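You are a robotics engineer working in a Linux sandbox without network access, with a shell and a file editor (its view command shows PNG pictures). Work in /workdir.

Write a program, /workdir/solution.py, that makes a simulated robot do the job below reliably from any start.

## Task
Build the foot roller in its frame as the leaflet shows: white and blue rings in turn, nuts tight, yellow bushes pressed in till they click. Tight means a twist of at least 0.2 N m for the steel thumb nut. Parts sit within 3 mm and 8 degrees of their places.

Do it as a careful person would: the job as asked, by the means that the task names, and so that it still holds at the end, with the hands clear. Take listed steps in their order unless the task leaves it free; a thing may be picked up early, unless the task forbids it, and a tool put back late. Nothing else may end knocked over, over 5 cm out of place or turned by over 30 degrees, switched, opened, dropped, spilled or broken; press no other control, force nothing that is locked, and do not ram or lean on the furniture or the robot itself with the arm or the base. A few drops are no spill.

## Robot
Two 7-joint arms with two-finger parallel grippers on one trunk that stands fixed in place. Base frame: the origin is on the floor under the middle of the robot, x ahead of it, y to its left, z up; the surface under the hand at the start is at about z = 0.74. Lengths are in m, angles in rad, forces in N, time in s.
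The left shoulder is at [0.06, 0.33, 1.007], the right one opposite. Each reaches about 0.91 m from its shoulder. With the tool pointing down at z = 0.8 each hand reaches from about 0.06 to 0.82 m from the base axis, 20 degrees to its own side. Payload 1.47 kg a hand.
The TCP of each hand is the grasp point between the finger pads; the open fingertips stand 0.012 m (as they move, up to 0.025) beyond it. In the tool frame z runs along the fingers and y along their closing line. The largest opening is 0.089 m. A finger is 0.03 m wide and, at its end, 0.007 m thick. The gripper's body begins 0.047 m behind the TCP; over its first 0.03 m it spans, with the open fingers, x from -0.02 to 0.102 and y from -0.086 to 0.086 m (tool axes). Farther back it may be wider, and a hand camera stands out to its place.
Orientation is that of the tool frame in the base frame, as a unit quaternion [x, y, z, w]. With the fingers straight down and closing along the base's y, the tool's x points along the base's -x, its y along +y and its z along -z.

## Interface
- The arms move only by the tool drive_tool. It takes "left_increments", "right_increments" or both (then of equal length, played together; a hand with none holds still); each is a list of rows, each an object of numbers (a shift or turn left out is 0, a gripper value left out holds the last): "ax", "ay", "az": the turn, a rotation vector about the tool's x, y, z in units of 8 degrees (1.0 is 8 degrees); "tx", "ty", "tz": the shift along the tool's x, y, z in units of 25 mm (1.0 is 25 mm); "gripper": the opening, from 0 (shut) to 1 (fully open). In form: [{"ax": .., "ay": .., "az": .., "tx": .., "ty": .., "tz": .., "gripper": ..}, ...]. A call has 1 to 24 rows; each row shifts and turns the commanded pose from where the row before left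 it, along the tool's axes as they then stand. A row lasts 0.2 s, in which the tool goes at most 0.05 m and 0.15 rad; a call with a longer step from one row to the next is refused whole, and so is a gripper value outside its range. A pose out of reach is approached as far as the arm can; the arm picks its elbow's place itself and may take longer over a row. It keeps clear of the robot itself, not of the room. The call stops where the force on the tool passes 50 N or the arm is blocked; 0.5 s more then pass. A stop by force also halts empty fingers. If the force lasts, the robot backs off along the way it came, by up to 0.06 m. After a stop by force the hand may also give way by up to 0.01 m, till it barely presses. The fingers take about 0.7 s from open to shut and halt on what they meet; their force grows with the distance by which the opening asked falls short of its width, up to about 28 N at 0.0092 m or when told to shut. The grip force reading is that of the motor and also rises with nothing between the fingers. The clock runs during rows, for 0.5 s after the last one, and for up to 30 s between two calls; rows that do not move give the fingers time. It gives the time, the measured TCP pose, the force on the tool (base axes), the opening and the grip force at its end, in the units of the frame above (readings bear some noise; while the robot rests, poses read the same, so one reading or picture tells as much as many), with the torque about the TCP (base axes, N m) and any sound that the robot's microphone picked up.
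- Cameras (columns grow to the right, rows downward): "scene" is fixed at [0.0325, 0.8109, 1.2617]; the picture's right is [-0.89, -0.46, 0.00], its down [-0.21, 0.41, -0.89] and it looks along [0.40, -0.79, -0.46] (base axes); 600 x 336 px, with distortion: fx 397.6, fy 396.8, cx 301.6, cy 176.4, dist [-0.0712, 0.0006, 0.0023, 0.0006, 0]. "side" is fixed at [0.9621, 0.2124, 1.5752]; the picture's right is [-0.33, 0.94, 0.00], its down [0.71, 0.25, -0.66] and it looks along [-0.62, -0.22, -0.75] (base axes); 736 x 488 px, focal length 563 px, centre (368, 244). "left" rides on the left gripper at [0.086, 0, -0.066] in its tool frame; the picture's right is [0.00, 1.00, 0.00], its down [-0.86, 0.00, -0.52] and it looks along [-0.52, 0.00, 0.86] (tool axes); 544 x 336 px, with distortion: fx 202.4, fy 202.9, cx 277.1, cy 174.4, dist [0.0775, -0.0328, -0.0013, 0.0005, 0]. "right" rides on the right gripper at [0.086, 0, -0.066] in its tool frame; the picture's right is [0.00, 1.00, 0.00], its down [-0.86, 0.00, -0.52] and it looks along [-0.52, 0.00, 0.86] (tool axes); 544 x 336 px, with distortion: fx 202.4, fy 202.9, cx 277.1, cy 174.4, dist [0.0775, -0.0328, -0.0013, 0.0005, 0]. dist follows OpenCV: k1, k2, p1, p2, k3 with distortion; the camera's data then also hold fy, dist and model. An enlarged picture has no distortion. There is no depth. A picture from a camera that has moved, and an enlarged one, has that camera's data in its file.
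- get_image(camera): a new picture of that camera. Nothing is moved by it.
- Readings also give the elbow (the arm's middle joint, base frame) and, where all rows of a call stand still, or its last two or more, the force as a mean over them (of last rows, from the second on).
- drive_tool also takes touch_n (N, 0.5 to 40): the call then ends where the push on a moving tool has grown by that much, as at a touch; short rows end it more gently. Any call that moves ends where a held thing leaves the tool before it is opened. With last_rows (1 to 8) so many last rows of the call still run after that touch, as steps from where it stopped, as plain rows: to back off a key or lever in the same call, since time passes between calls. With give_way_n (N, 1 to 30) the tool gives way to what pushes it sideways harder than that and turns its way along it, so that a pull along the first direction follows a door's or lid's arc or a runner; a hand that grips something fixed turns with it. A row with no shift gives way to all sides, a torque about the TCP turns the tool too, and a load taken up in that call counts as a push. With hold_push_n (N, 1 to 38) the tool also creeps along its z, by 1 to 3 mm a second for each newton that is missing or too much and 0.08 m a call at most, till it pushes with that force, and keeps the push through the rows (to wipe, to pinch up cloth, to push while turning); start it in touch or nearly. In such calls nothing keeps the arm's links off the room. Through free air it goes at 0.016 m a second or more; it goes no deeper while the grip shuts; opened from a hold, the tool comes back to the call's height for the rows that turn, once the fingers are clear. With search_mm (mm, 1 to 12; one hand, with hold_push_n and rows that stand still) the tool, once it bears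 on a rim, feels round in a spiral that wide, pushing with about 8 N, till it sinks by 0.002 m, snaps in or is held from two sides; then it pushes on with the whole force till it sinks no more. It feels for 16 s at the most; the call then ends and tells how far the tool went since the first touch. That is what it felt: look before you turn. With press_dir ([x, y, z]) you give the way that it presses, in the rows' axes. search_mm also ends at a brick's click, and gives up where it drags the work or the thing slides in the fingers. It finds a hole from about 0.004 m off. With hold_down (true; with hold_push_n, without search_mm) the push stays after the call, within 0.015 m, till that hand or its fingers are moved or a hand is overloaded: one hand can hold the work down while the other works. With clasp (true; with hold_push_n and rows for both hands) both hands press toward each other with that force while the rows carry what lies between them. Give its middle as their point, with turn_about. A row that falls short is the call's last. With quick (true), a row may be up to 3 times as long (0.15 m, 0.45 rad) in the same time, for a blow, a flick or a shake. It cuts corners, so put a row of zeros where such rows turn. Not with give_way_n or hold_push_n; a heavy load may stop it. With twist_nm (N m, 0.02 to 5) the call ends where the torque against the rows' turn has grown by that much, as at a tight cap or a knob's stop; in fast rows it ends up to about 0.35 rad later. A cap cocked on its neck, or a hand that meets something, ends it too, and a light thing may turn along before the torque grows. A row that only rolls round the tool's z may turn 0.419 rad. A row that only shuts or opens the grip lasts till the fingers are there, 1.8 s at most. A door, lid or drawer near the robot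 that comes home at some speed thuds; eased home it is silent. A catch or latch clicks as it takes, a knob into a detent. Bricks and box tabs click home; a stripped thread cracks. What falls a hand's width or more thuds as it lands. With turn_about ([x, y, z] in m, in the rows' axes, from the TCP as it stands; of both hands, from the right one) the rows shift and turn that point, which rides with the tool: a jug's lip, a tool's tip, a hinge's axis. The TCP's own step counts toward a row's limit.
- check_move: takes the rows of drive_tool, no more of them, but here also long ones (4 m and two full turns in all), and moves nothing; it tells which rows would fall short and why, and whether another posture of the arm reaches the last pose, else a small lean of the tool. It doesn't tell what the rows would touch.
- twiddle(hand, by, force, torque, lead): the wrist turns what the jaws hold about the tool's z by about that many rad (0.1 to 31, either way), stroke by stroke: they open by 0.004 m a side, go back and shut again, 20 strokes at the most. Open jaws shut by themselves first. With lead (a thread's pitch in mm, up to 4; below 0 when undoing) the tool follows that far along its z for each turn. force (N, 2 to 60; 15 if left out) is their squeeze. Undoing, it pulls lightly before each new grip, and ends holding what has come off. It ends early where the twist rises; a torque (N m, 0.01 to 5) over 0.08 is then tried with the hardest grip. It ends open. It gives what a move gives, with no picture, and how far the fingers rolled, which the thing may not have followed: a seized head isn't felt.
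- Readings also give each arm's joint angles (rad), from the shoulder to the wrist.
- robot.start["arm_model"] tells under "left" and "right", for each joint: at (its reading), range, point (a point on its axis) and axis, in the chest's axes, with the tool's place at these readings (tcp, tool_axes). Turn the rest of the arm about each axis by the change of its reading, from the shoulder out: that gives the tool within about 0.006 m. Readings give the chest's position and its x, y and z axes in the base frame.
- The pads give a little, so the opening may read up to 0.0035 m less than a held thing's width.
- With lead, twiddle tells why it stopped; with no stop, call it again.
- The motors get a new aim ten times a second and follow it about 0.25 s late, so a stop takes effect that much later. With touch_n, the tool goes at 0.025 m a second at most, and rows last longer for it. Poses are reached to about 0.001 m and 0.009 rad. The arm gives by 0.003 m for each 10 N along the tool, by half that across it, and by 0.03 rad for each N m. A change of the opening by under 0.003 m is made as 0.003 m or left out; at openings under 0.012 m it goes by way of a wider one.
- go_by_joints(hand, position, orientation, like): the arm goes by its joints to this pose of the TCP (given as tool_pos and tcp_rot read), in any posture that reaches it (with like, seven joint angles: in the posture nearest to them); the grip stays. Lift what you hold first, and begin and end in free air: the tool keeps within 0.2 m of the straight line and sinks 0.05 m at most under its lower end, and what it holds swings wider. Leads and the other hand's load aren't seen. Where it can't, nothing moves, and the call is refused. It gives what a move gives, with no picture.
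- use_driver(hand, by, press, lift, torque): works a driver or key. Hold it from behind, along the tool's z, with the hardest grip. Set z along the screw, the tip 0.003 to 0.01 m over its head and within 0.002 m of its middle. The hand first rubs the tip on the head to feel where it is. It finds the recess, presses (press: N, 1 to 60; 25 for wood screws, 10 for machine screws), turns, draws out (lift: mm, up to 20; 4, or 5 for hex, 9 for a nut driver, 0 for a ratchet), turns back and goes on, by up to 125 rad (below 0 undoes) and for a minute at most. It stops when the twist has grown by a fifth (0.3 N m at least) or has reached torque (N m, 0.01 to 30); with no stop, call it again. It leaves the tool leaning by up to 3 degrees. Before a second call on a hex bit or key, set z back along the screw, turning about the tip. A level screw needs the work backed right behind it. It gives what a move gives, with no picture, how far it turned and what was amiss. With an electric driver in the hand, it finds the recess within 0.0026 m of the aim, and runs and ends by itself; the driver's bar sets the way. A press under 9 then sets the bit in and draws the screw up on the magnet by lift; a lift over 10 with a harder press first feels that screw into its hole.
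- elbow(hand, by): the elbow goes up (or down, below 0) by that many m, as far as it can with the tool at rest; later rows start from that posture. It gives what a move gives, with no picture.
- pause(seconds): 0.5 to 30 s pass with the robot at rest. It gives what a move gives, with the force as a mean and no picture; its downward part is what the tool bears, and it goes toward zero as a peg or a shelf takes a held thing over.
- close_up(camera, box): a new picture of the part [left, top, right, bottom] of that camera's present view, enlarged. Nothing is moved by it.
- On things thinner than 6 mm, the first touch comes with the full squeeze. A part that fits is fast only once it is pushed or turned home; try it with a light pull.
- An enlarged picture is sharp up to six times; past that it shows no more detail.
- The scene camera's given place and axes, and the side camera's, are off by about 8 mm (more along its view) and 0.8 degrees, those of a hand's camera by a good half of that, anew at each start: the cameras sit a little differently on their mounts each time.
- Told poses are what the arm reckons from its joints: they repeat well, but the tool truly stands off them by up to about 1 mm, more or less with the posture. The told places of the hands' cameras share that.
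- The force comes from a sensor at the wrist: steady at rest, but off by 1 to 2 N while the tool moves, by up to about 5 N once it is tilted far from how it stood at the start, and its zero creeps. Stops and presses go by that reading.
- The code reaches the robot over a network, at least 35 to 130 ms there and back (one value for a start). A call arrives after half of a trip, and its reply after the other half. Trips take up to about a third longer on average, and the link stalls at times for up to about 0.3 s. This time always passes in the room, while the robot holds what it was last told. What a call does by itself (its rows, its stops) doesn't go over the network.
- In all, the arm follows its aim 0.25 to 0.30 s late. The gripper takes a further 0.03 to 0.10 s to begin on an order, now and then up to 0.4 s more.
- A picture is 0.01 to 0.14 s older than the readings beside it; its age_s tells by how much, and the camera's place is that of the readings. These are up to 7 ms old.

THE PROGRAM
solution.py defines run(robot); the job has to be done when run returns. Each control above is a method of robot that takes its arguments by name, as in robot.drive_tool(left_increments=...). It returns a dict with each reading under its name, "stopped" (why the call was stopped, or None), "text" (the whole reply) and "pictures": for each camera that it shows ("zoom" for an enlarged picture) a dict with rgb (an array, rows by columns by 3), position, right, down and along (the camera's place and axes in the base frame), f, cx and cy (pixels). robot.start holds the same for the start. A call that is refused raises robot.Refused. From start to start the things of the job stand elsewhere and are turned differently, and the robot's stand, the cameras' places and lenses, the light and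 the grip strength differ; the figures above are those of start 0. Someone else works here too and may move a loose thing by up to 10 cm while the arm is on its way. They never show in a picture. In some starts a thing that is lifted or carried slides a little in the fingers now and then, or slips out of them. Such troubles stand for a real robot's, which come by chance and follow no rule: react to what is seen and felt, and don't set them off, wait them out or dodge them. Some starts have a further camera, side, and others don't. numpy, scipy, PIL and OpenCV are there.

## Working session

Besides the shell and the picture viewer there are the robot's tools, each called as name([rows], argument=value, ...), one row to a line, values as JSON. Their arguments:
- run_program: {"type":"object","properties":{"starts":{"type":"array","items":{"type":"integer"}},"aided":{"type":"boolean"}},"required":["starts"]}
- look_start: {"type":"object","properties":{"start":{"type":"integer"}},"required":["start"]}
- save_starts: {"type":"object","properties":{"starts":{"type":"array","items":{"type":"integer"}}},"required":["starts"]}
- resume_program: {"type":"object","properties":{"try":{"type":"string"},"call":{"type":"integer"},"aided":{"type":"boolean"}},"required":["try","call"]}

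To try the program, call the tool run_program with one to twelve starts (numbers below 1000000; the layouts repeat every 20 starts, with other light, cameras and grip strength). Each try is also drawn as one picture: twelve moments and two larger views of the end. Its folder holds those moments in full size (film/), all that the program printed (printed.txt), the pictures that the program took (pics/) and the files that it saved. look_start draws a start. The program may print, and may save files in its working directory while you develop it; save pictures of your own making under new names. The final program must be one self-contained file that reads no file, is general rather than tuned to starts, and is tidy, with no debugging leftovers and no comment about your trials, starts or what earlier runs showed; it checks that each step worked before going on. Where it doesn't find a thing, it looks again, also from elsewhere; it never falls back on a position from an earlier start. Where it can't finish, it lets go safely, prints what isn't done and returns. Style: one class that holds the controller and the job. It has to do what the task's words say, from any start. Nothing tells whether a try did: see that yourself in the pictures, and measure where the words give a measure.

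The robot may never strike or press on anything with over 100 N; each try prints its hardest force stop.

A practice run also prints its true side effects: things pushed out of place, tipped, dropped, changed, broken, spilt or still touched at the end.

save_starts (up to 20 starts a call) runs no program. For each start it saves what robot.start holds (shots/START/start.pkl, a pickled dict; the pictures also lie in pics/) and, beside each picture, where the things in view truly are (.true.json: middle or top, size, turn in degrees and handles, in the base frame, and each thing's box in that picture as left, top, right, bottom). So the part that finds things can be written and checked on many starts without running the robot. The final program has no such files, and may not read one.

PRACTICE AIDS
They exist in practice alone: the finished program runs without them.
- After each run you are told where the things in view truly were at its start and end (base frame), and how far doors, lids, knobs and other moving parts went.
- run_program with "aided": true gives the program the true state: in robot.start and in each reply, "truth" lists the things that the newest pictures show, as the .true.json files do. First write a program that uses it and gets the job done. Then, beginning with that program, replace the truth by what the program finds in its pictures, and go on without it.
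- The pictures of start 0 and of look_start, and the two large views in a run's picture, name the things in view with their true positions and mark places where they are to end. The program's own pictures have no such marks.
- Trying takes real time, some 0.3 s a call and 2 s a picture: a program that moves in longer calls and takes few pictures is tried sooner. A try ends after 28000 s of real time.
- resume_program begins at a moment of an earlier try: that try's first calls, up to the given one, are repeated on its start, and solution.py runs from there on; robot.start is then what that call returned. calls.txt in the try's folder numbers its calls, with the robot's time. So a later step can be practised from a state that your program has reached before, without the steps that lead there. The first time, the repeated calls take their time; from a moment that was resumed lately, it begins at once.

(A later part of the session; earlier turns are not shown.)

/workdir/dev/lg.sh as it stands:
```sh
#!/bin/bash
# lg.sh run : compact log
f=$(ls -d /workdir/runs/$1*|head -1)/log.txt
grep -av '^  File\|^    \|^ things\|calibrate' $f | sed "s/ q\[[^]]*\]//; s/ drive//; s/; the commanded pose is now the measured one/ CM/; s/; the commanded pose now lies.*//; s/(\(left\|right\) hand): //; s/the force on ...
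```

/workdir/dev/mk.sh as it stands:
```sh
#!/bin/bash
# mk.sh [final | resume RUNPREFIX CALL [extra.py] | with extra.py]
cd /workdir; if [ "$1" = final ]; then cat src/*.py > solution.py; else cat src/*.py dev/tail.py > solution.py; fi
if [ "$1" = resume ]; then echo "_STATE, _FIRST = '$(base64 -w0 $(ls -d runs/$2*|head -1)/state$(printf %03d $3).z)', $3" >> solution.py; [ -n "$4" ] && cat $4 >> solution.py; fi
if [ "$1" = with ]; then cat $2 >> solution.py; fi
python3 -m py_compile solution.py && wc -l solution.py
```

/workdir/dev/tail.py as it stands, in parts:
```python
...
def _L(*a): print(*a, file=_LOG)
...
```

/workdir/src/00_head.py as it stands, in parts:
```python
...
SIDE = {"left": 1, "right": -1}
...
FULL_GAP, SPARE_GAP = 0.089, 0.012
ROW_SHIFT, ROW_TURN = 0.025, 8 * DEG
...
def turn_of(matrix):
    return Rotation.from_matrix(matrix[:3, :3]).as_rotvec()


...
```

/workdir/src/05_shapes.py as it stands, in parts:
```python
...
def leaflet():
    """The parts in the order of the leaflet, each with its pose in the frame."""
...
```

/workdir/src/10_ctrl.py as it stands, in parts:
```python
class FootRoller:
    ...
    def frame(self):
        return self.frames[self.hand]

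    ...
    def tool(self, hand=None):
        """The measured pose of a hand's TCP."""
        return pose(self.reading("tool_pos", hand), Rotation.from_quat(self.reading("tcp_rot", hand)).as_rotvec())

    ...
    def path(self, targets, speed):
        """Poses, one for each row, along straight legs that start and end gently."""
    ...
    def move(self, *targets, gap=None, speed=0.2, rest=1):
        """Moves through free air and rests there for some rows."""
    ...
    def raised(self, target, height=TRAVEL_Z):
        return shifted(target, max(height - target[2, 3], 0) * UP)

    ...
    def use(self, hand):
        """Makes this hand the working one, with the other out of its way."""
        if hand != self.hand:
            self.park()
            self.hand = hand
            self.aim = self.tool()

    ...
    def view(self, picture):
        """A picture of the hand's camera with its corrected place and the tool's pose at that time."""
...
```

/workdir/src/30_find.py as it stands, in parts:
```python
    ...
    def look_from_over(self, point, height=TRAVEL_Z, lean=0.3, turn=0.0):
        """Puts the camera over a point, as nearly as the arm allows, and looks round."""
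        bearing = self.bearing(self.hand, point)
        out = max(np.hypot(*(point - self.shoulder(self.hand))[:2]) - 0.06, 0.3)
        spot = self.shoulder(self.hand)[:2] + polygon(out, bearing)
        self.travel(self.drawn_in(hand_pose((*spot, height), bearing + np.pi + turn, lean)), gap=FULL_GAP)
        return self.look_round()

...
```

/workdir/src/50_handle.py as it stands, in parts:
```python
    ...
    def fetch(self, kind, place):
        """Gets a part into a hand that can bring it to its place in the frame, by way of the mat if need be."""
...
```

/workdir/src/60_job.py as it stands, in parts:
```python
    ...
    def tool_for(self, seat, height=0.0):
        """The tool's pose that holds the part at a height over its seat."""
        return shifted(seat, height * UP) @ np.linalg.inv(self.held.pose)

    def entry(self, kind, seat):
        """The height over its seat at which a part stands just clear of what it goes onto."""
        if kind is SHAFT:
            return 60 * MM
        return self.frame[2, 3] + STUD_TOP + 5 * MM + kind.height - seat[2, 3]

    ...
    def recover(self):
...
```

run_program(starts=[0,1,3,4,6,9,10,11])

```text
start 0: the program ran to its end; ended at 1061 s after 416 calls; force stops 0; side effects: none; picture: runs/017_start0/film.png
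truly, at the start (base frame, m): hexagon shaft middle [0.275, -0.015, 0.815], turned -90.0 degrees; knobbed ring middle [0.488, -0.132, 0.749], turned -122.0 degrees; ribbed ring middle [0.243, -0.406, 0.749], turned -174.0 degrees; knobbed ring middle [0.508, 0.088, 0.749], turned 133.0 degrees; ribbed ring middle [0.204, -0.029, 0.749], turned -101.0 degrees; knobbed ring middle [0.531, 0.363, 0.749], turned 121.0 degrees; hexagon shaft middle [0.275, -0.085, 0.815], turned -90.0 degrees; ribbed ring middle [0.307, -0.364, 0.749], turned 50.0 degrees; knobbed ring middle [0.247, 0.103, 0.749], turned 70.0 degrees; ribbed ring middle [0.442, -0.216, 0.749], turned -68.0 degrees; knobbed ring middle [0.527, 0.181, 0.749], turned 70.0 degrees; ribbed ring middle [0.296, -0.216, 0.749], turned -44.0 degrees; side plate middle [0.356, 0.314, 0.745], turned -97.0 degrees; flanged bush middle [0.415, 0.149, 0.748], turned 54.0 degrees; steel thumb nut middle [0.525, -0.267, 0.747], turned -94.0 degrees; flanged bush middle [0.384, -0.241, 0.748], turned -35.0 degrees
truly, at the end (base frame, m): hexagon shaft middle [0.405, -0.02, 0.823], turned -90.0 degrees; knobbed ring middle [0.406, -0.02, 0.781], turned -120.0 degrees; ribbed ring middle [0.405, -0.08, 0.853], turned -121.0 degrees; knobbed ring middle [0.405, -0.08, 0.799], turned 176.0 degrees; ribbed ring middle [0.406, -0.08, 0.817], turned -120.0 degrees; knobbed ring middle [0.406, -0.02, 0.853], turned 60.0 degrees; hexagon shaft middle [0.405, -0.08, 0.823], turned -90.0 degrees; ribbed ring middle [0.406, -0.02, 0.835], turned 59.0 degrees; knobbed ring middle [0.406, -0.02, 0.817], turned 57.0 degrees; ribbed ring middle [0.405, -0.08, 0.781], turned -64.0 degrees; knobbed ring middle [0.405, -0.08,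 0.835], turned 60.0 degrees; ribbed ring middle [0.406, -0.02, 0.799], turned -63.0 degrees; side plate middle [0.405, -0.05, 0.869], turned -90.0 degrees; flanged bush middle [0.405, -0.08, 0.877], turned 26.0 degrees; steel thumb nut middle [0.405, 0.026, 0.882], turned -160.0 degrees; flanged bush middle [0.405, -0.02, 0.877], turned 10.0 degrees
the white ring is no longer where it was
the right arm stopped in row 13 (right hand): the held thing left the tool; the commanded pose is now the measured one
the thumb nut did not come tight: it turns too hard, or the strokes slip, at about 0.33 N m
fitted 17 calls 416

start 1: the program ran to its end; ended at 1159 s after 469 calls; force stops 0; side effects: none; picture: runs/017_start1/film.png
truly, at the start (base frame, m): hexagon shaft middle [0.425, -0.015, 0.815], turned -90.0 degrees; knobbed ring middle [0.581, 0.125, 0.749], turned -110.0 degrees; ribbed ring middle [0.651, -0.196, 0.749], turned -52.0 degrees; knobbed ring middle [0.483, 0.097, 0.749], turned -82.0 degrees; ribbed ring middle [0.444, -0.146, 0.749], turned 55.0 degrees; knobbed ring middle [0.771, 0.285, 0.749], turned -81.0 degrees; hexagon shaft middle [0.425, -0.085, 0.815], turned -90.0 degrees; ribbed ring middle [0.602, -0.29, 0.749], turned -154.0 degrees; knobbed ring middle [0.665, 0.041, 0.749], turned -130.0 degrees; ribbed ring middle [0.62, -0.036, 0.749], turned 81.0 degrees; knobbed ring middle [0.683, 0.281, 0.749], turned -135.0 degrees; ribbed ring middle [0.458, -0.26, 0.749], turned -21.0 degrees; side plate middle [0.399, 0.249, 0.745], turned 93.0 degrees; flanged bush middle [0.387, -0.37, 0.748], turned -115.0 degrees; steel thumb nut middle [0.536, -0.238, 0.747], turned -161.0 degrees; flanged bush middle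 [0.482, -0.356, 0.748], turned -21.0 degrees
truly, at the end (base frame, m): hexagon shaft middle [0.555, -0.02, 0.823], turned -90.0 degrees; knobbed ring middle [0.556, -0.02, 0.817], turned -120.0 degrees; ribbed ring middle [0.555, -0.08, 0.817], turned -61.0 degrees; knobbed ring middle [0.555, -0.08, 0.799], turned -62.0 degrees; ribbed ring middle [0.555, -0.02, 0.799], turned -1.0 degrees; knobbed ring middle [0.556, -0.02, 0.853], turned -120.0 degrees; hexagon shaft middle [0.555, -0.08, 0.823], turned -91.0 degrees; ribbed ring middle [0.555, -0.08, 0.853], turned -121.0 degrees; knobbed ring middle [0.555, -0.02, 0.781], turned -121.0 degrees; ribbed ring middle [0.555, -0.08, 0.781], turned 119.0 degrees; knobbed ring middle [0.555, -0.08, 0.835], turned 179.0 degrees; ribbed ring middle [0.556, -0.02, 0.835], turned 0.0 degrees; side plate middle [0.555, -0.05, 0.869], turned 90.0 degrees; flanged bush middle [0.555, -0.08, 0.877], turned -36.0 degrees; steel thumb nut middle [0.555, 0.027, 0.882], turned -126.0 degrees; flanged bush middle [0.555, -0.02, 0.877], turned 32.0 degrees
the left arm stopped in row 6 (left hand): the held thing left the tool; the commanded pose is now the measured one
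the top plate has left the fingers
the thumb nut is no longer where it was
the right arm stopped in row 7 (right hand): the held thing left the tool; the commanded pose is now the measured one
the right arm stopped in row 7 (right hand): the held thing left the tool; the commanded pose is now the measured one
fitted 17 calls 469

start 3: the program ran to its end; ended at 1016 s after 384 calls; force stops 0; side effects: none; picture: runs/017_start3/film.png
truly, at the start (base frame, m): hexagon shaft middle [0.375, 0.135, 0.815], turned -90.0 degrees; knobbed ring middle [0.519, 0.286, 0.749], turned -94.0 degrees; ribbed ring middle [0.424, 0.155, 0.749], turned -94.0 degrees; knobbed ring middle [0.44, 0.249, 0.749], turned 54.0 degrees; ribbed ring middle [0.565, -0.049, 0.749], turned 101.0 degrees; knobbed ring middle [0.5, 0.564, 0.749], turned -35.0 degrees; hexagon shaft middle [0.375, 0.065, 0.815], turned -90.0 degrees; ribbed ring middle [0.496, -0.261, 0.749], turned -60.0 degrees; knobbed ring middle [0.369, 0.478, 0.749], turned -21.0 degrees; ribbed ring middle [0.38, -0.289, 0.749], turned 64.0 degrees; knobbed ring middle [0.61, 0.449, 0.749], turned 178.0 degrees; ribbed ring middle [0.493, -0.125, 0.749], turned -105.0 degrees; side plate middle [0.358, 0.287, 0.745], turned 93.0 degrees; flanged bush middle [0.615, -0.101, 0.748], turned -98.0 degrees; steel thumb nut middle [0.47, -0.039, 0.747], turned 105.0 degrees; flanged bush middle [0.417, -0.211, 0.748], turned -110.0 degrees
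truly, at the end (base frame, m): hexagon shaft middle [0.505, 0.13, 0.823], turned -90.0 degrees; knobbed ring middle [0.505, 0.07, 0.799], turned -123.0 degrees; ribbed ring middle [0.505, 0.07, 0.781], turned -3.0 degrees; knobbed ring middle [0.505, 0.13, 0.781], turned 0.0 degrees; ribbed ring middle [0.505, 0.13, 0.799], turned 60.0 degrees; knobbed ring middle [0.505, 0.13, 0.853], turned -120.0 degrees; hexagon shaft middle [0.505, 0.07, 0.823], turned -90.0 degrees; ribbed ring middle [0.505, 0.13, 0.835], turned -60.0 degrees; knobbed ring middle [0.505, 0.07, 0.835], turned -60.0 degrees; ribbed ring middle [0.505, 0.07, 0.853], turned 120.0 degrees; knobbed ring middle [0.505, 0.13, 0.817], turned 120.0 degrees; ribbed ring middle [0.505, 0.07, 0.817], turned -120.0 degrees; side plate middle [0.505, 0.1, 0.869], turned 90.0 degrees; flanged bush middle [0.505, 0.13, 0.877], turned -68.0 degrees; steel thumb nut middle [0.505, 0.176, 0.882], turned 112.0 degrees; flanged bush middle [0.505, 0.07, 0.877], turned -61.0 degrees
the blue ring is no longer where it was
fitted 17 calls 384

start 4: the program ran to its end; ended at 165 s after 101 calls; force stops 0; side effects: none; picture: runs/017_start4/film.png
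truly, at the start (base frame, m): hexagon shaft middle [0.375, -0.015, 0.815], turned -90.0 degrees; knobbed ring middle [0.638, 0.01, 0.749], turned -90.0 degrees; ribbed ring middle [0.514, -0.258, 0.749], turned 24.0 degrees; knobbed ring middle [0.555, 0.336, 0.749], turned -135.0 degrees; ribbed ring middle [0.382, -0.49, 0.749], turned 122.0 degrees; knobbed ring middle [0.4, 0.107, 0.749], turned 121.0 degrees; hexagon shaft middle [0.375, -0.085, 0.815], turned -90.0 degrees; ribbed ring middle [0.653, -0.113, 0.749], turned 136.0 degrees; knobbed ring middle [0.437, -0.102, 0.749], turned -83.0 degrees; ribbed ring middle [0.53, -0.352, 0.749], turned -82.0 degrees; knobbed ring middle [0.74, 0.121, 0.749], turned -38.0 degrees; ribbed ring middle [0.576, -0.165, 0.749], turned -143.0 degrees; side plate middle [0.457, 0.283, 0.745], turned -84.0 degrees; flanged bush middle [0.313, 0.045, 0.748], turned 104.0 degrees; steel thumb nut middle [0.304, -0.099, 0.747], turned 173.0 degrees; flanged bush middle [0.571, -0.074, 0.748], turned 65.0 degrees
truly, at the end (base frame, m): hexagon shaft middle [0.505, -0.02, 0.823], turned -90.0 degrees; knobbed ring middle [0.638, 0.01, 0.749], turned -90.0 degrees; ribbed ring middle [0.514, -0.258, 0.749], turned 24.0 degrees; knobbed ring middle [0.555, 0.336, 0.749], turned -135.0 degrees; ribbed ring middle [0.382, -0.49, 0.749], turned 122.0 degrees; knobbed ring middle [0.4, 0.107, 0.749], turned 121.0 degrees; hexagon shaft middle [0.375, -0.085, 0.815], turned -90.0 degrees; ribbed ring middle [0.653, -0.113, 0.749], turned 136.0 degrees; knobbed ring middle [0.437, -0.102, 0.749], turned -83.0 degrees; ribbed ring middle [0.53, -0.352, 0.749], turned -82.0 degrees; knobbed ring middle [0.74, 0.121, 0.749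], turned -38.0 degrees; ribbed ring middle [0.576, -0.165, 0.749], turned -143.0 degrees; side plate middle [0.457, 0.283, 0.745], turned -84.0 degrees; flanged bush middle [0.313, 0.045, 0.748], turned 104.0 degrees; steel thumb nut middle [0.304, -0.099, 0.747], turned 173.0 degrees; flanged bush middle [0.571, -0.074, 0.748], turned 65.0 degrees
no shaft was found
the fingers did not close on the shaft
the fingers did not close on the shaft
the shaft is no longer where it was
the shaft is no longer where it was
                                                                                           ~~~~^^^^^^^^^^^^
  File "solution.py", line 1062, in add
    raise ValueError("gave up")
ValueError: gave up

fitted 1 calls 101

start 6: the program ran to its end; ended at 1022 s after 404 calls; force stops 0; side effects: none; picture: runs/017_start6/film.png
truly, at the start (base frame, m): hexagon shaft middle [0.425, 0.085, 0.815], turned -90.0 degrees; knobbed ring middle [0.655, 0.187, 0.749], turned -76.0 degrees; ribbed ring middle [0.477, -0.263, 0.749], turned 169.0 degrees; knobbed ring middle [0.534, 0.195, 0.749], turned 49.0 degrees; ribbed ring middle [0.511, -0.352, 0.749], turned -173.0 degrees; knobbed ring middle [0.656, 0.428, 0.749], turned -119.0 degrees; hexagon shaft middle [0.425, 0.015, 0.815], turned -90.0 degrees; ribbed ring middle [0.54, -0.246, 0.749], turned 160.0 degrees; knobbed ring middle [0.427, 0.25, 0.749], turned 108.0 degrees; ribbed ring middle [0.655, -0.036, 0.749], turned -177.0 degrees; knobbed ring middle [0.687, 0.292, 0.749], turned 31.0 degrees; ribbed ring middle [0.64, -0.356, 0.749], turned -60.0 degrees; side plate middle [0.491, 0.469, 0.745], turned -144.0 degrees; flanged bush middle [0.715, -0.302, 0.748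], turned -131.0 degrees; steel thumb nut middle [0.371, -0.228, 0.747], turned -103.0 degrees; flanged bush middle [0.635, 0.036, 0.748], turned 67.0 degrees
truly, at the end (base frame, m): hexagon shaft middle [0.555, 0.08, 0.823], turned -90.0 degrees; knobbed ring middle [0.555, 0.02, 0.799], turned -61.0 degrees; ribbed ring middle [0.555, 0.02, 0.817], turned 180.0 degrees; knobbed ring middle [0.555, 0.08, 0.781], turned -120.0 degrees; ribbed ring middle [0.555, 0.08, 0.835], turned -121.0 degrees; knobbed ring middle [0.555, 0.08, 0.853], turned 180.0 degrees; hexagon shaft middle [0.555, 0.02, 0.823], turned -90.0 degrees; ribbed ring middle [0.555, 0.08, 0.799], turned 180.0 degrees; knobbed ring middle [0.555, 0.08, 0.817], turned 60.0 degrees; ribbed ring middle [0.555, 0.02, 0.781], turned 179.0 degrees; knobbed ring middle [0.555, 0.02, 0.835], turned 0.0 degrees; ribbed ring middle [0.555, 0.02, 0.853], turned 0.0 degrees; side plate middle [0.555, 0.051, 0.869], turned 90.0 degrees; flanged bush middle [0.555, 0.021, 0.877], turned -81.0 degrees; steel thumb nut middle [0.555, -0.026, 0.882], turned -89.0 degrees; flanged bush middle [0.555, 0.081, 0.877], turned -34.0 degrees
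the thumb nut did not come tight: it turns too hard, or the strokes slip, at about 0.32 N m
the left arm stopped in row 8 (left hand): the held thing left the tool; the commanded pose is now the measured one
fitted 17 calls 404

start 9: the program ran to its end; ended at 364 s after 210 calls; force stops 0; side effects: none; picture: runs/017_start9/film.png
truly, at the start (base frame, m): hexagon shaft middle [0.325, -0.065, 0.815], turned -90.0 degrees; knobbed ring middle [0.56, 0.316, 0.749], turned -43.0 degrees; ribbed ring middle [0.509, -0.306, 0.749], turned 74.0 degrees; knobbed ring middle [0.556, -0.166, 0.749], turned 156.0 degrees; ribbed ring middle [0.62, -0.416, 0.749], turned 20.0 degrees; knobbed ring middle [0.312, 0.103, 0.749], turned -101.0 degrees; hexagon shaft middle [0.325, -0.135, 0.815], turned -90.0 degrees; ribbed ring middle [0.389, -0.369, 0.749], turned 146.0 degrees; knobbed ring middle [0.647, 0.165, 0.749], turned 29.0 degrees; ribbed ring middle [0.506, -0.515, 0.749], turned 52.0 degrees; knobbed ring middle [0.435, 0.072, 0.749], turned 68.0 degrees; ribbed ring middle [0.29, -0.357, 0.749], turned -140.0 degrees; side plate middle [0.35, 0.244, 0.745], turned 115.0 degrees; flanged bush middle [0.348, -0.241, 0.748], turned 57.0 degrees; steel thumb nut middle [0.436, -0.476, 0.747], turned 81.0 degrees; flanged bush middle [0.258, -0.301, 0.748], turned 98.0 degrees
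truly, at the end (base frame, m): hexagon shaft middle [0.455, -0.07, 0.823], turned -90.0 degrees; knobbed ring middle [0.56, 0.316, 0.749], turned -43.0 degrees; ribbed ring middle [0.454, -0.13, 0.781], turned 120.0 degrees; knobbed ring middle [0.455, -0.07, 0.781], turned 179.0 degrees; ribbed ring middle [0.62, -0.416, 0.749], turned 20.0 degrees; knobbed ring middle [0.312, 0.103, 0.749], turned -101.0 degrees; hexagon shaft middle [0.455, -0.13, 0.823], turned -90.0 degrees; ribbed ring middle [0.455, -0.07, 0.799], turned 179.0 degrees; knobbed ring middle [0.647, 0.165, 0.749], turned 29.0 degrees; ribbed ring middle [0.506, -0.515, 0.749], turned 52.0 degrees; knobbed ring middle [0.454, -0.13, 0.799], turned 61.0 degrees; ribbed ring middle [0.29, -0.357, 0.749], turned -140.0 degrees; side plate middle [0.35, 0.244, 0.745], turned 115.0 degrees; flanged bush middle [0.348, -0.241, 0.748], turned 57.0 degrees; steel thumb nut middle [0.436, -0.476, 0.747], turned 81.0 degrees; flanged bush middle [0.258, -0.301, 0.748], turned 98.0 degrees
the right arm fell short of its aim
the right arm fell short of its aim
the right arm fell short of its aim
the right arm fell short of its aim
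the right arm fell short of its aim
                                                                                           ~~~~^^^^^^^^^^^^
  File "solution.py", line 1062, in add
    raise ValueError("gave up")
ValueError: gave up

fitted 6 calls 210

start 10: the program ran to its end; ended at 958 s after 365 calls; force stops 0; side effects: none; picture: runs/017_start10/film.png
truly, at the start (base frame, m): hexagon shaft middle [0.375, 0.085, 0.815], turned -90.0 degrees; knobbed ring middle [0.484, 0.352, 0.749], turned 119.0 degrees; ribbed ring middle [0.471, -0.287, 0.749], turned 61.0 degrees; knobbed ring middle [0.507, 0.527, 0.749], turned 100.0 degrees; ribbed ring middle [0.348, -0.099, 0.749], turned 40.0 degrees; knobbed ring middle [0.486, 0.218, 0.749], turned 41.0 degrees; hexagon shaft middle [0.375, 0.015, 0.815], turned -90.0 degrees; ribbed ring middle [0.733, -0.19, 0.749], turned 111.0 degrees; knobbed ring middle [0.602, 0.11, 0.749], turned 44.0 degrees; ribbed ring middle [0.322, 0.06, 0.749], turned 142.0 degrees; knobbed ring middle [0.347, 0.436, 0.749], turned -128.0 degrees; ribbed ring middle [0.556, -0.113, 0.749], turned -158.0 degrees; side plate middle [0.343, 0.258, 0.745], turned 97.0 degrees; flanged bush middle [0.627, -0.002, 0.748], turned 41.0 degrees; steel thumb nut middle [0.374, -0.266, 0.747], turned -90.0 degrees; flanged bush middle [0.652, -0.324, 0.748], turned 24.0 degrees
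truly, at the end (base frame, m): hexagon shaft middle [0.505, 0.08, 0.823], turned -90.0 degrees; knobbed ring middle [0.506, 0.08, 0.817], turned 59.0 degrees; ribbed ring middle [0.505, 0.02, 0.853], turned 59.0 degrees; knobbed ring middle [0.506, 0.08, 0.853], turned 59.0 degrees; ribbed ring middle [0.505, 0.02, 0.817], turned 59.0 degrees; knobbed ring middle [0.505, 0.02, 0.799], turned -121.0 degrees; hexagon shaft middle [0.505, 0.02, 0.823], turned -91.0 degrees; ribbed ring middle [0.506, 0.08, 0.835], turned 119.0 degrees; knobbed ring middle [0.506, 0.08, 0.781], turned -1.0 degrees; ribbed ring middle [0.506, 0.08, 0.799], turned -121.0 degrees; knobbed ring middle [0.505, 0.02, 0.835], turned 179.0 degrees; ribbed ring middle [0.505, 0.02, 0.781], turned 179.0 degrees; side plate middle [0.506, 0.05, 0.869], turned 90.0 degrees; flanged bush middle [0.506, 0.08, 0.877], turned 72.0 degrees; steel thumb nut middle [0.505, -0.026, 0.882], turned -66.0 degrees; flanged bush middle [0.506, 0.02, 0.877], turned 82.0 degrees
fitted 17 calls 365

start 11: the program ran to its end; ended at 1584 s after 701 calls; force stops 0; side effects: none; picture: runs/017_start11/film.png
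truly, at the start (base frame, m): hexagon shaft middle [0.275, 0.035, 0.815], turned -90.0 degrees; knobbed ring middle [0.525, -0.056, 0.749], turned 87.0 degrees; ribbed ring middle [0.293, -0.134, 0.749], turned 93.0 degrees; knobbed ring middle [0.537, 0.079, 0.749], turned -130.0 degrees; ribbed ring middle [0.498, -0.245, 0.749], turned 83.0 degrees; knobbed ring middle [0.462, 0.225, 0.749], turned -34.0 degrees; hexagon shaft middle [0.275, -0.035, 0.815], turned -90.0 degrees; ribbed ring middle [0.295, -0.263, 0.749], turned -141.0 degrees; knobbed ring middle [0.33, 0.109, 0.749], turned 80.0 degrees; ribbed ring middle [0.416, -0.25, 0.749], turned 130.0 degrees; knobbed ring middle [0.456, 0.351, 0.749], turned -20.0 degrees; ribbed ring middle [0.469, -0.473, 0.749], turned 9.0 degrees; side plate middle [0.314, 0.28, 0.745], turned -108.0 degrees; flanged bush middle [0.363, -0.143, 0.748], turned 39.0 degrees; steel thumb nut middle [0.492, -0.155, 0.747], turned 104.0 degrees; flanged bush middle [0.313, -0.44, 0.748], turned 30.0 degrees
truly, at the end (base frame, m): hexagon shaft middle [0.405, 0.03, 0.823], turned -90.0 degrees; knobbed ring middle [0.405, -0.03, 0.799], turned 59.0 degrees; ribbed ring middle [0.405, -0.03, 0.781], turned 119.0 degrees; knobbed ring middle [0.405, 0.03, 0.817], turned -120.0 degrees; ribbed ring middle [0.405, -0.03, 0.817], turned 120.0 degrees; knobbed ring middle [0.405, -0.03, 0.835], turned -60.0 degrees; hexagon shaft middle [0.405, -0.03, 0.823], turned -90.0 degrees; ribbed ring middle [0.405, 0.031, 0.835], turned -120.0 degrees; knobbed ring middle [0.406, 0.03, 0.781], turned 0.0 degrees; ribbed ring middle [0.405, 0.031, 0.799], turned 122.0 degrees; knobbed ring middle [0.405, 0.031, 0.853], turned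 -60.0 degrees; ribbed ring middle [0.406, -0.03, 0.853], turned 60.0 degrees; side plate middle [0.405, 0.001, 0.869], turned -90.0 degrees; flanged bush middle [0.405, 0.031, 0.877], turned 97.0 degrees; steel thumb nut middle [0.405, 0.076, 0.882], turned 128.0 degrees; flanged bush middle [0.307, -0.182, 0.753], turned 176.0 degrees
the blue ring is no longer where it was
the right arm stopped in row 11 (right hand): the held thing left the tool; the commanded pose is now the measured one
the right arm stopped in row 13 (right hand): the held thing left the tool; the commanded pose is now the measured one
no yellow bush was found
no yellow bush was found
no yellow bush was found
no yellow bush was found
                                                                                           ~~~~^^^^^^^^^^^^
  File "solution.py", line 1062, in add
    raise ValueError("gave up")
ValueError: gave up

fitted 16 calls 701
```

```bash
cd /workdir; python3 dev/st.py 017
```

```text
017_start0 calls 416 t 1061 | 0shaft:f19 check l 0.21 [6.3,-0.0,-0.5,-0.3,0.1,0.0] | 0shaft:f20 check l 0.91 [0.5,0.3,-26.4,0.1,0.1,-0.0] | 3white:put_down | 5white:f42 close l 0.01 [-0.7,-3.9,-0.0,0.0,0.0,0.0] | 5white:#149 !the white ring is no longer where it was | 5white:f43 on_sp l 0.12 [0.8,2.0,0.5,-0.1,0.0,11.9] | 5white:f44 on_sp l 0.16 [0.0,-1.9,-10.6,-0.0,-0.2,-7.1] | 14nut:#328 !the right arm stopped in row 13 (right hand): the held thing left the tool; the commanded  | 14nut:f83 on_sp r 0.24 [1.4,-0.1,-0.8,-0.0,-0.1,-2.7] | 14nut:f84 on_sp r 0.28 [4.7,-0.0,-14.6,-0.3,-0.2,-2.8] | 14nut:#357 !the thumb nut did not come tight: it turns too hard, or the strokes slip, at about 0.33 N 
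017_start1 calls 469 t 1159 | 2blue:f27 check r 0.93 [0.6,-0.9,-2.7,0.2,-0.3,0.6] | 5white:f39 check l 0.77 [0.1,1.4,1.0,-5.2,-0.4,0.0] | 11white:put_down | 12plate:search_bench | 12plate:#302 !the left arm stopped in row 6 (left hand): the held thing left the tool; the commanded pos | 12plate:#305 !the top plate has left the fingers | 12plate:f71 on_sp l 0.19 [2.0,2.2,-1.4,-0.6,0.4,0.2] | 12plate:f72 on_sp l 0.23 [1.0,-1.1,-7.9,-0.1,0.3,-0.9] | 14nut:f82 close r 0.01 [-0.0,0.0,0.0,0.0,0.0,0.0] | 14nut:#357 !the thumb nut is no longer where it was | 14nut:f83 on_sp r 0.2 [-0.7,1.0,3.0,0.0,-0.1,-1.4] | 14nut:f84 on_sp r 0.19 [-1.8,1.1,-4.0,0.1,-0.0,-0.4] | 14nut:#375 heard thud | 14nut:#375 !the right arm stopped in row 7 (right hand): the held thing left the tool; the commanded p | 14nut:f87 on_sp r 0.19 [0.3,0.9,1.1,-0.0,0.0,0.7] | 14nut:f88 on_sp r 0.18 [-0.4,1.0,-6.7,0.1,0.0,0.7] | 14nut:f90 close r 0.87 [-2.1,-0.
017_start10 calls 365 t 958 | 16bush:f83 check r 0.73 [0.0,-0.2,-0.2,-1.7,1.5,0.0] | 16bush:f84 check r 0.8 [0.2,0.2,-0.8,0.4,-1.9,0.0]
017_start11 calls 700 t 1584 | 2blue:f26 close r 0.0 [-0.0,0.0,0.0,0.0,0.0,-0.0] | 2blue:#84 !the blue ring is no longer where it was | 2blue:f27 on_sp r 0.17 [1.2,-0.3,1.9,-0.1,-0.1,24.0] | 2blue:f28 on_sp r 0.16 [1.0,0.6,-67.9,-0.2,0.2,6.6] | 2blue:f32 on_sp r 0.5 [-0.1,0.9,0.1,-0.0,0.0,22.0] | 2blue:f33 on_sp r 0.51 [-0.4,0.8,-59.5,0.0,-0.1,-17.9] | 10blue:#244 heard thud | 10blue:#244 !the right arm stopped in row 11 (right hand): the held thing left the tool; the commanded  | 10blue:f64 on_sp r 0.27 [-2.6,0.0,5.8,0.1,0.1,-3.1] | 10blue:f65 on_sp r 0.17 [-4.8,-0.3,-15.3,0.0,-0.0,11.8] | 10blue:put_down | 15bush:put_down | 16bush:#406 !the right arm stopped in row 13 (right hand): the held thing left the tool; the commanded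  | 16bush:f96 on_sp r 0.3 [4.6,0.8,-3.1,0.1,0.0,0.0] | 16bush:f97 on_sp r 0.29 [6.1,0.9,-17.9,0.1,0.2,0.0] | 16bush:search_bench | 16bush:search_bench | 16bush:search_bench | 16bush:#480 !no yel
017_start3 calls 384 t 1016 | 10blue:f58 close r 0.01 [-0.3,-0.9,-0.0,0.0,0.0,0.0] | 10blue:#227 !the blue ring is no longer where it was | 10blue:f59 on_sp r 0.21 [-2.5,0.0,3.6,-0.0,0.0,-4.7] | 10blue:f60 on_sp r 0.18 [-4.3,0.1,-18.0,0.3,0.0,9.1] | 13nut:put_down | 13nut:f78 on_sp r 0.76 [-0.1,2.3,1.9,0.0,-0.3,-2.5]
017_start4 calls 100 t 164 | 0shaft:f18 close l 0.99 [2.8,0.1,-3.4,0.0,0.0,0.0] | 0shaft:f19 check l 0.88 [-0.5,0.4,-2.6,0.1,-0.0,-0.0] | 1shaft:#64 !no shaft was found | 1shaft:f22 on_sp r 0.7 [0.4,1.4,12.0,-0.4,2.9,0.0] | 1shaft:f23 close r 0.51 [0.5,0.3,0.1,0.0,-0.0,-0.0] | 1shaft:#75 !the fingers did not close on the shaft | 1shaft:f24 on_sp r 0.46 [-6.0,0.1,15.2,0.3,-0.2,0.0] | 1shaft:f25 on_sp r 0.51 [-5.8,2.0,8.3,-0.6,0.1,0.0] | 1shaft:f26 close r 0.5 [-1.0,-0.0,-0.4,0.0,0.0,0.0] | 1shaft:#85 !the fingers did not close on the shaft | 1shaft:f27 on_sp r 0.55 [0.4,1.4,8.1,-0.4,1.9,0.0] | 1shaft:f28 close r 0.38 [-0.9,0.6,1.3,-0.0,0.0,-0.0] | 1shaft:#91 !the shaft is no longer where it was | 1shaft:f29 on_sp r 0.62 [1.1,2.0,10.1,-0.7,2.2,0.0] | 1shaft:f30 close r 0.45 [-1.4,0.3,0.0,0.0,0.0,0.0] | 1shaft:#97 !the shaft is no longer where it was | raise ValueError("gave up") | ValueError: gave up
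017_start6 calls 404 t 1022 | 4blue:f35 check r 0.42 [-0.7,-0.0,-4.1,-1.3,-1.6,-0.6] | 4blue:f36 check r 0.94 [-0.1,0.3,-5.1,0.1,-0.0,0.7] | 13nut:#299 !the thumb nut did not come tight: it turns too hard, or the strokes slip, at about 0.32 N  | 15bush:f84 close l 0.96 [1.2,0.5,-2.6,0.0,0.0,0.0] | 15bush:put_down | 15bush:#346 !the left arm stopped in row 8 (left hand): the held thing left the tool; the commanded pos | 15bush:f85 on_sp l 0.24 [2.7,0.1,-0.1,-0.0,0.1,-0.0] | 15bush:f86 on_sp l 0.28 [10.0,-0.3,-24.0,-0.1,-0.1,-0.0]
017_start9 calls 209 t 364 | 6blue:#155 !the right arm fell short of its aim | 6blue:f43 on_sp r 0.11 [1.5,2.4,1.1,0.1,0.0,2.5] | 6blue:f44 on_sp r 0.18 [3.6,1.0,-42.3,-0.0,0.0,-23.5] | 6blue:#168 !the right arm fell short of its aim | 6blue:f47 on_sp r 0.11 [2.7,-1.2,-0.1,0.1,0.1,-22.9] | 6blue:f48 on_sp r 0.15 [-1.2,-1.3,-29.4,-0.0,2.0,-24.5] | 6blue:#181 !the right arm fell short of its aim | 6blue:f51 on_sp r 0.12 [0.8,1.3,4.0,-0.0,-0.0,17.7] | 6blue:f52 on_sp r 0.09 [1.5,-1.4,-36.9,0.0,-0.0,-21.3] | 6blue:#194 !the right arm fell short of its aim | 6blue:f55 on_sp r 0.11 [3.3,-1.2,-0.9,-0.1,0.3,-21.0] | 6blue:f56 on_sp r 0.14 [-6.6,0.1,-22.0,-0.2,0.1,9.8] | 6blue:#207 !the right arm fell short of its aim | raise ValueError("gave up") | ValueError: gave up
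```

```bash
cd /workdir && for r in 0 1 6 11; do echo "== $r"; dev/lg.sh 017_start$r/ | grep -a -B3 "held thing left" | grep -av "^TROUBLE\|^--" | cut -c1-130; done; echo; dev/lg.sh 017_start9 | grep -a -B5 -m1 "^TROUBLE"; grep -a "#15[45]" runs/017_start9/log.txt; echo;  dev/lg.sh 017_start4 | sed -n '/^ADD 0/,/^TROUBLE/p' | grep -a "fit\|plan"; grep -a " cal " runs/017_start4/log.txt
```

```text
== 0
== 1
== 6
== 11

 plan right yaw-139 lean0 room15 direct True
  #152 r t283 r18  p[289.1,-355.7,806.1] F[0.0,0.1,-0.2] g48.8 
 fit42 close_on blue 0.91 d[-0.4,-0.1,0.0,0.0,0.0,0.0] at[289.7,-356.1,759.6]
  #154 r t284 r1  p[289.1,-355.6,806.1] F[0.0,0.1,-0.4] g48.8 right hand out of reach,approached as far as the arm can: row 1 (row 1: the arm would meet the robots body; short by 0.016 m and
  #155 r t285 r1  p[289.1,-355.6,806.1] F[0.0,0.3,-0.1] g48.8 right hand out of reach,approached as far as the arm can: row 1 (row 1: the arm would meet the robots body; short by 0.016 m and
TROUBLE the right arm fell short of its aim
  #154 drive r t284 r1  p[289.1, -355.6, 806.1] F[0.0, 0.1, -0.4] M[0.0, 0.0, -0.01] g48.8 q[-2.1, 1.8, 1.8, 2.9, -1.4, 1.8, 0.1] right hand out of reach, approached as far as the arm can: row 1 (row 1: the arm would meet the robot's body; short by 0.016 m and 0.0 rad)
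  #155 drive r t285 r1  p[289.1, -355.6, 806.1] F[0.0, 0.3, -0.1] M[-0.04, -0.01, 0.0] g48.8 q[-2.1, 1.8, 1.8, 2.9, -1.4, 1.8, 0.1] right hand out of reach, approached as far as the arm can: row 1 (row 1: the arm would meet the robot's body; short by 0.016 m and 0.0 rad)

 fit17 locate_shaft shaft 0.71 d[9.3,0.6,0.3,0.0,0.0,0.0] at[375.4,-17.7,883.3]
 plan left yaw90 lean0 room22 direct True
 fit18 close_on shaft 0.99 d[2.8,0.1,-3.4,0.0,0.0,0.0] at[375.3,-15.0,879.9]
 fit19 check_held shaft 0.88 d[-0.5,0.4,-2.6,0.1,-0.0,-0.0] at[504.6,-20.6,945.8]
 fit20 on_spindle shaft 0.86 d[-0.6,-0.3,0.5,-0.1,-0.2,0.0] at[505.7,-20.8,888.8]
 fit21 locate_shaft shaft 0.24 d[6.3,0.7,-0.2,0.0,0.0,0.0] at[375.3,-90.7,882.8]
 cal right [2.7, 2.1, -0.2, 0.1, -0.3, 0.1] [505.9, -49.2, 755.7, 0.0, 0.0, 0.1]
 cal left [0.4, -1.2, -8.7, -0.5, 0.2, -0.0] [505.3, -50.2, 751.3, 0.0, 0.0, -0.1]grep: /workdir/runs/017_start0/calls.txt/log.txt: Not a directory
grep: /workdir/runs/017_start1/calls.txt/log.txt: Not a directory
grep: /workdir/runs/017_start6/calls.txt/log.txt: Not a directory
grep: /workdir/runs/017_start11/calls.txt/log.txt: Not a directory
```

```bash
cd /workdir && sed -i 's#f=$(ls -d /workdir/runs/$1\*|head -1)/log.txt#f=$(ls -d /workdir/runs/$1 /workdir/runs/$1* 2>/dev/null|head -1)/log.txt#' dev/lg.sh; for r in 0 1 6 11; do echo "== $r"; dev/lg.sh 017_start$r | grep -a -B2 "held thing left" | grep -av "^TROUBLE\|^--" | cut -c1-130 | sed 's/F\[[^]]*\]//'; done; dev/lg.sh 017_start1 | sed -n '/^ADD 12/,/^ADD 13/p' | sed 's/F\[[^]]*\]//' | cut -c1-120 | grep -v " r t4"; grep -a "#1\(4[0-9]\|5[0-2]\)" runs/017_start9/log.txt | sed 's/F\[.*g/ /' | cut -c1-150
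```

```text
== 0
  #326 r t743 r1  p[318.8,-485.1,769.3]  g27.6 
  #327 r t745 r6  p[318.6,-484.9,804.4]  g27.6 
  #328 r t748 r14  p[324.5,-205.6,803.7]  g0.0 stop 13 the held thing left the tool CM
== 1
  #300 l t559 r6 {touch_n: 6} p[399.2,248.6,765.2]  g58.3 
  #301 l t560 r1  p[399.1,248.6,765.3]  g46.1 
  #302 l t562 r6  p[399.5,248.9,800.5]  g18.0 stop 6 the held thing left the tool CM
  #373 r t840 r6  p[503.9,-488.3,804.0]  g27.3 
  #374 r t843 r13  p[612.3,-211.8,802.8]  g27.3 
  #375 r t845 r14  p[612.0,-211.6,939.5]  g0.0 heard: thud | stop 7 the held thing left the tool CM
  #393 r t873 r1  p[626.7,-280.3,768.2]  g27.5 
  #394 r t875 r6  p[626.1,-280.0,803.1]  g27.5 
  #395 r t877 r10  p[616.7,-234.5,803.5]  g0.0 stop 7 the held thing left the tool CM
== 6
  #345 l t920 r6  p[640.4,35.0,808.2]  g25.2 
PUT_DOWN [left] call 345
  #346 l t922 r11  p[656.8,92.7,806.7]  g0.0 stop 8 the held thing left the tool CM
== 11
  #242 r t457 r6  p[469.7,-473.6,805.2]  g36.7 
  #243 r t461 r13  p[499.5,-68.2,805.1]  g36.7 
  #244 r t463 r14  p[415.3,-35.2,940.5]  g0.0 heard: thud | stop 11 the held thing left the tool CM
  #404 r t1084 r1  p[313.0,-439.9,773.2]  g24.7 
  #405 r t1086 r6  p[313.5,-440.2,808.5]  g24.7 
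  #406 r t1089 r14  p[306.4,-113.0,807.6]  g0.0 stop 13 the held thing left the tool CM
ADD 12 top plate 0 call 272
  #273 l t514 r13  p[350.9,260.3,938.1]  g88.4 
 fit68 locate plate 0.48 d[-0.2,-1.0,-0.2,0.0,0.0,-1.1] at[399.0,247.9,750.8]
SEARCH_BENCH [0.0] call 275
  #276 l t517 r11  p[503.3,78.9,1050.5]  g88.4 
  #278 l t521 r10  p[494.3,329.8,1049.9]  g88.4 
  #280 l t524 r8  p[646.3,210.1,1050.6]  g88.4 
  #282 l t527 r11  p[351.4,177.7,1049.5]  g88.4 
  #284 l t531 r11  p[329.3,520.0,1029.7]  g88.4 
  #285 r t534 r13  p[498.6,-170.3,1050.5]  g88.7 
  #287 r t538 r10  p[495.8,-418.2,1050.1]  g88.7 
  #289 r t540 r8  p[644.6,-303.1,1050.0]  g88.7 
  #291 r t544 r11  p[352.4,-261.9,1050.3]  g88.7 
  #293 r t547 r9  p[329.1,-520.1,1030.1]  g88.7 
  #294 l t550 r10  p[350.3,255.8,939.2]  g88.4 
 fit69 locate plate 0.59 d[0.1,-0.9,-0.9,0.0,0.0,-2.3] at[398.9,248.2,750.1]
 plan left yaw93 lean0 room30 direct True
  #297 l t556 r21  p[399.2,248.3,796.0]  g58.3 
 fit70 close_on plate 0.78 d[0.3,0.1,0.4,0.0,0.0,0.7] at[398.8,248.5,750.5]
  #299 l t557 r1  p[398.5,248.1,779.3]  g58.3 
  #300 l t559 r6 {touch_n: 6} p[399.2,248.6,765.2]  g58.3 
  #301 l t560 r1  p[399.1,248.6,765.3]  g46.1 
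  #302 l t562 r6  p[399.5,248.9,800.5]  g18.0 stop 6 the held thing left the tool CM
TROUBLE the left arm stop 6 the held thing left the tool CM
RECOVER [] call 302
  #303 l t564 r5  p[399.4,248.9,840.6]  g0.0 
  #304 l t566 r7  p[436.1,91.6,840.4]  g0.0 
  #305 l t569 r15  p[554.6,-50.4,923.1]  g0.0 
TROUBLE the top plate has left the fingers
RECOVER [] call 305
  #306 l t571 r5  p[553.8,-50.7,969.5]  g0.0 
  #307 l t573 r2  p[553.9,-50.7,969.5]  g88.7 
  #309 l t576 r12  p[502.2,78.5,1049.5]  g88.7 
  #311 l t580 r10  p[495.1,330.3,1050.2]  g88.7 
  #313 l t584 r17  p[555.1,-50.1,948.2]  g58.0 
 fit71 on_spindle plate 0.19 d[2.0,2.2,-1.4,-0.6,0.4,0.2] at[552.7,-48.6,872.7]
 fit72 on_spindle plate 0.23 d[1.0,-1.1,-7.9,-0.1,0.3,-0.9] at[556.0,-49.6,880.7]
  #316 l t588 r14  p[352.8,264.9,939.3]  g88.7 
 fit73 locate plate 0.52 d[-0.9,-1.3,-0.1,0.0,0.0,-1.2] at[399.4,247.2,750.9]
 plan left yaw94 lean0 room30 direct True
  #319 l t595 r21  p[399.4,247.0,796.7]  g58.0 
 fit74 close_on plate 0.77 d[0.9,-0.1,-0.4,0.0,0.0,-0.2] at[399.4,248.1,750.5]
  #321 l t596 r1  p[399.9,248.1,780.1]  g58.0 
  #322 l t598 r6 {touch_n: 6} p[399.4,248.5,765.9]  g58.0 
  #323 l t600 r1  p[399.6,248.5,766.1]  g46.1 
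  #324 l t601 r6  p[400.1,248.5,801.4]  g46.1 
  #325 l t604 r7  p[435.2,91.6,801.1]  g46.1 
  #326 l t607 r16  p[554.4,-50.8,923.5]  g46.1 
 fit75 check_held plate 0.74 d[-0.4,0.0,-0.5,-0.4,0.4,-0.3] at[554.4,-51.2,908.0]
  #328 l t609 r3  p[554.7,-50.5,923.2]  g46.1 
  #329 l t612 r12 {touch_n: 10} p[555.0,-50.6,889.7]  g46.1 
  #330 l t613 r1  p[555.0,-50.6,889.6]  g57.7 
  #331 l t615 r6  p[554.1,-50.3,946.0]  g57.7 
  #332 l t616 r3  p[555.2,-50.5,949.9]  g57.7 
 fit76 on_spindle plate 0.65 d[-0.6,0.3,0.3,-0.1,0.3,-0.3] at[554.6,-51.2,874.4]
ADD 13 thumb nut 76 call 333
  #140 drive l t256 r6  p[436.0, 70.2, 801.2]  48.8 q[-1.9, -0.3, 2.5, 2.3, 0.3, 0.6, -0.5] 
  #141 drive l t260 r17  p[455.0, -130.8, 924.0]  48.8 q[-1.9, -0.6, 2.6, 1.5, 0.3, 1.2, -0.4] 
  #143 drive l t261 r3  p[456.0, -131.0, 925.3]  48.8 q[-1.9, -0.6, 2.6, 1.5, 0.3, 1.2, -0.4] 
  #144 drive l t266 r22 {'touch_n': 6} p[455.6, -130.8, 849.2]  48.8 q[-1.9, -0.6, 2.6, 1.6, 0.4, 1.0, -0.4] 
  #145 drive l t268 r1  p[455.5, -130.8, 849.2]  60.4 q[-1.9, -0.6, 2.6, 1.6, 0.4, 1.0, -0.4] 
  #146 drive l t270 r7  p[455.5, -130.8, 940.6]  60.4 q[-1.9, -0.5, 2.6, 1.5, 0.3, 1.2, -0.4] 
  #148 drive l t274 r19  p[329.2, 520.2, 1030.1]  60.4 q[-2.4, 1.0, 2.3, 2.3, -0.7, 1.6, -0.7] 
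  #149 drive r t277 r10  p[357.5, -363.7, 939.9]  88.7 q[-2.5, 1.1, 2.4, 2.8, -0.9, 1.1, 0.7] 
  #152 drive r t283 r18  p[289.1, -355.7, 806.1]  48.8 q[-2.1, 1.8, 1.8, 2.9, -1.4, 1.8, 0.1] 
```

```bash
cd /workdir && cat > dev/x2.py <<'EOF'
def _PRE(job):
    rng = np.random.default_rng(1)
    def drop_on_way(target, at):
        poses = job.path([job.raised(job.aim, target[2,3]), target], 0.2)
        k = max(1, int(len(poses) * at))
        before, rows = job.aim, []
        for t in poses[:k+4]:
            step = np.linalg.inv(before) @ t
            v = np.concatenate([step[:3, 3] / ROW_SHIFT, turn_of(step) / ROW_TURN])
            rows.append(dict(zip(("tx", "ty", "tz", "ax", "ay", "az"), np.round(v, 5).tolist()))); before = t
        rows[max(k-2,0)]["gripper"] = min(1, (job.held.kind.width + 0.02) / FULL_GAP)
        job.state = job.robot.drive_tool(**{job.hand + "_increments": rows[:24]}); job.aim = job.tool(); job.held = None
        job.move(job.raised(job.aim, 0.97))
    L = leaflet()
    for i, at in ((0, 0.7), (1, 0.45), (13, 0.85), (14, 0.6), (15, 0.85), (16, 0.7), (2, 0.85), (2, 0.8), (3, 0.85)):
        part = L[i]
        try:
            job.fetch(part.kind, part.pose)
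            seat = job.seat(part)
            drop_on_way(job.tool_for(seat, job.entry(part.kind, seat)), at)
        except RuntimeError as e:
            _L(e); job.recover()
    out = []
    for hand in ("right", "left"):
        job.use(hand)
        for x, y, z, lean, turn in ((0, 0.1, 1.05, 0.45, 0), (-0.08, 0, 0.97, 0.3, 0), (0, 0.15, 0.95, 0.3, 0.9)):
            job.look_from_over(job.frame[:3, 3] + (x, SIDE[hand] * y, 0), z, lean, turn)
            st = job.robot.get_image(camera=hand); out.append((vars(job.view(st["pictures"][hand])), st.get("truth")))
            v = job.view(job.robot.close_up(camera=hand, box=[136, 84, 408, 252])["pictures"]["zoom"]); out.append((vars(v), None))
    _pk.dump(out, open("views.pkl", "wb"))
    raise ValueError("done")
EOF
dev/mk.sh resume 013_start5 47 dev/x2.py
```

```text
1211 solution.py
```

resume_program(try="013_start5", call=47, aided=true)

```text
start 5: the program ran to its end; ended at 309 s after 127 calls; force stops 0; side effects: none; picture: runs/018_start5/film.png
truly, at the start (base frame, m): hexagon shaft middle [0.325, 0.085, 0.815], turned -90.0 degrees; knobbed ring middle [0.545, 0.284, 0.749], turned -124.0 degrees; ribbed ring middle [0.413, -0.221, 0.749], turned -120.0 degrees; knobbed ring middle [0.538, 0.112, 0.749], turned 128.0 degrees; ribbed ring middle [0.559, -0.074, 0.749], turned 171.0 degrees; knobbed ring middle [0.581, 0.418, 0.749], turned 112.0 degrees; hexagon shaft middle [0.325, 0.015, 0.815], turned -90.0 degrees; ribbed ring middle [0.296, -0.212, 0.749], turned -142.0 degrees; knobbed ring middle [0.303, -0.094, 0.749], turned -120.0 degrees; ribbed ring middle [0.339, -0.348, 0.749], turned -162.0 degrees; knobbed ring middle [0.424, 0.22, 0.749], turned 120.0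 degrees; ribbed ring middle [0.524, -0.453, 0.749], turned -23.0 degrees; side plate middle [0.338, 0.355, 0.745], turned -85.0 degrees; flanged bush middle [0.259, 0.045, 0.748], turned 113.0 degrees; steel thumb nut middle [0.423, -0.298, 0.747], turned -108.0 degrees; flanged bush middle [0.382, 0.104, 0.748], turned -177.0 degrees
truly, at the end (base frame, m): hexagon shaft middle [0.41, 0.099, 0.76], turned -71.0 degrees; knobbed ring middle [0.545, 0.284, 0.749], turned -124.0 degrees; ribbed ring middle [0.433, -0.101, 0.749], turned -118.0 degrees; knobbed ring middle [0.635, 0.013, 0.749], turned 71.0 degrees; ribbed ring middle [0.525, -0.041, 0.749], turned 179.0 degrees; knobbed ring middle [0.581, 0.418, 0.749], turned 112.0 degrees; hexagon shaft middle [0.356, -0.045, 0.748], turned -62.0 degrees; ribbed ring middle [0.296, -0.212, 0.749], turned -142.0 degrees; knobbed ring middle [0.304, -0.099, 0.749], turned -114.0 degrees; ribbed ring middle [0.339, -0.348, 0.749], turned -162.0 degrees; knobbed ring middle [0.424, 0.22, 0.749], turned 120.0 degrees; ribbed ring middle [0.524, -0.453, 0.749], turned -23.0 degrees; side plate middle [0.338, 0.355, 0.745], turned -85.0 degrees; flanged bush middle [0.259, 0.045, 0.748], turned 113.0 degrees; steel thumb nut middle [0.361, -0.01, 0.754], turned -146.0 degrees; flanged bush middle [0.38, 0.109, 0.748], turned 179.0 degrees
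k (most recent call last):
  File "solution.py", line 1176, in run
    if _PRE: _PRE(job)
             ~~~~^^^^^
  File "solution.py", line 1211, in _PRE
    raise ValueError("done")
ValueError: done

fitted 0 calls 174
```

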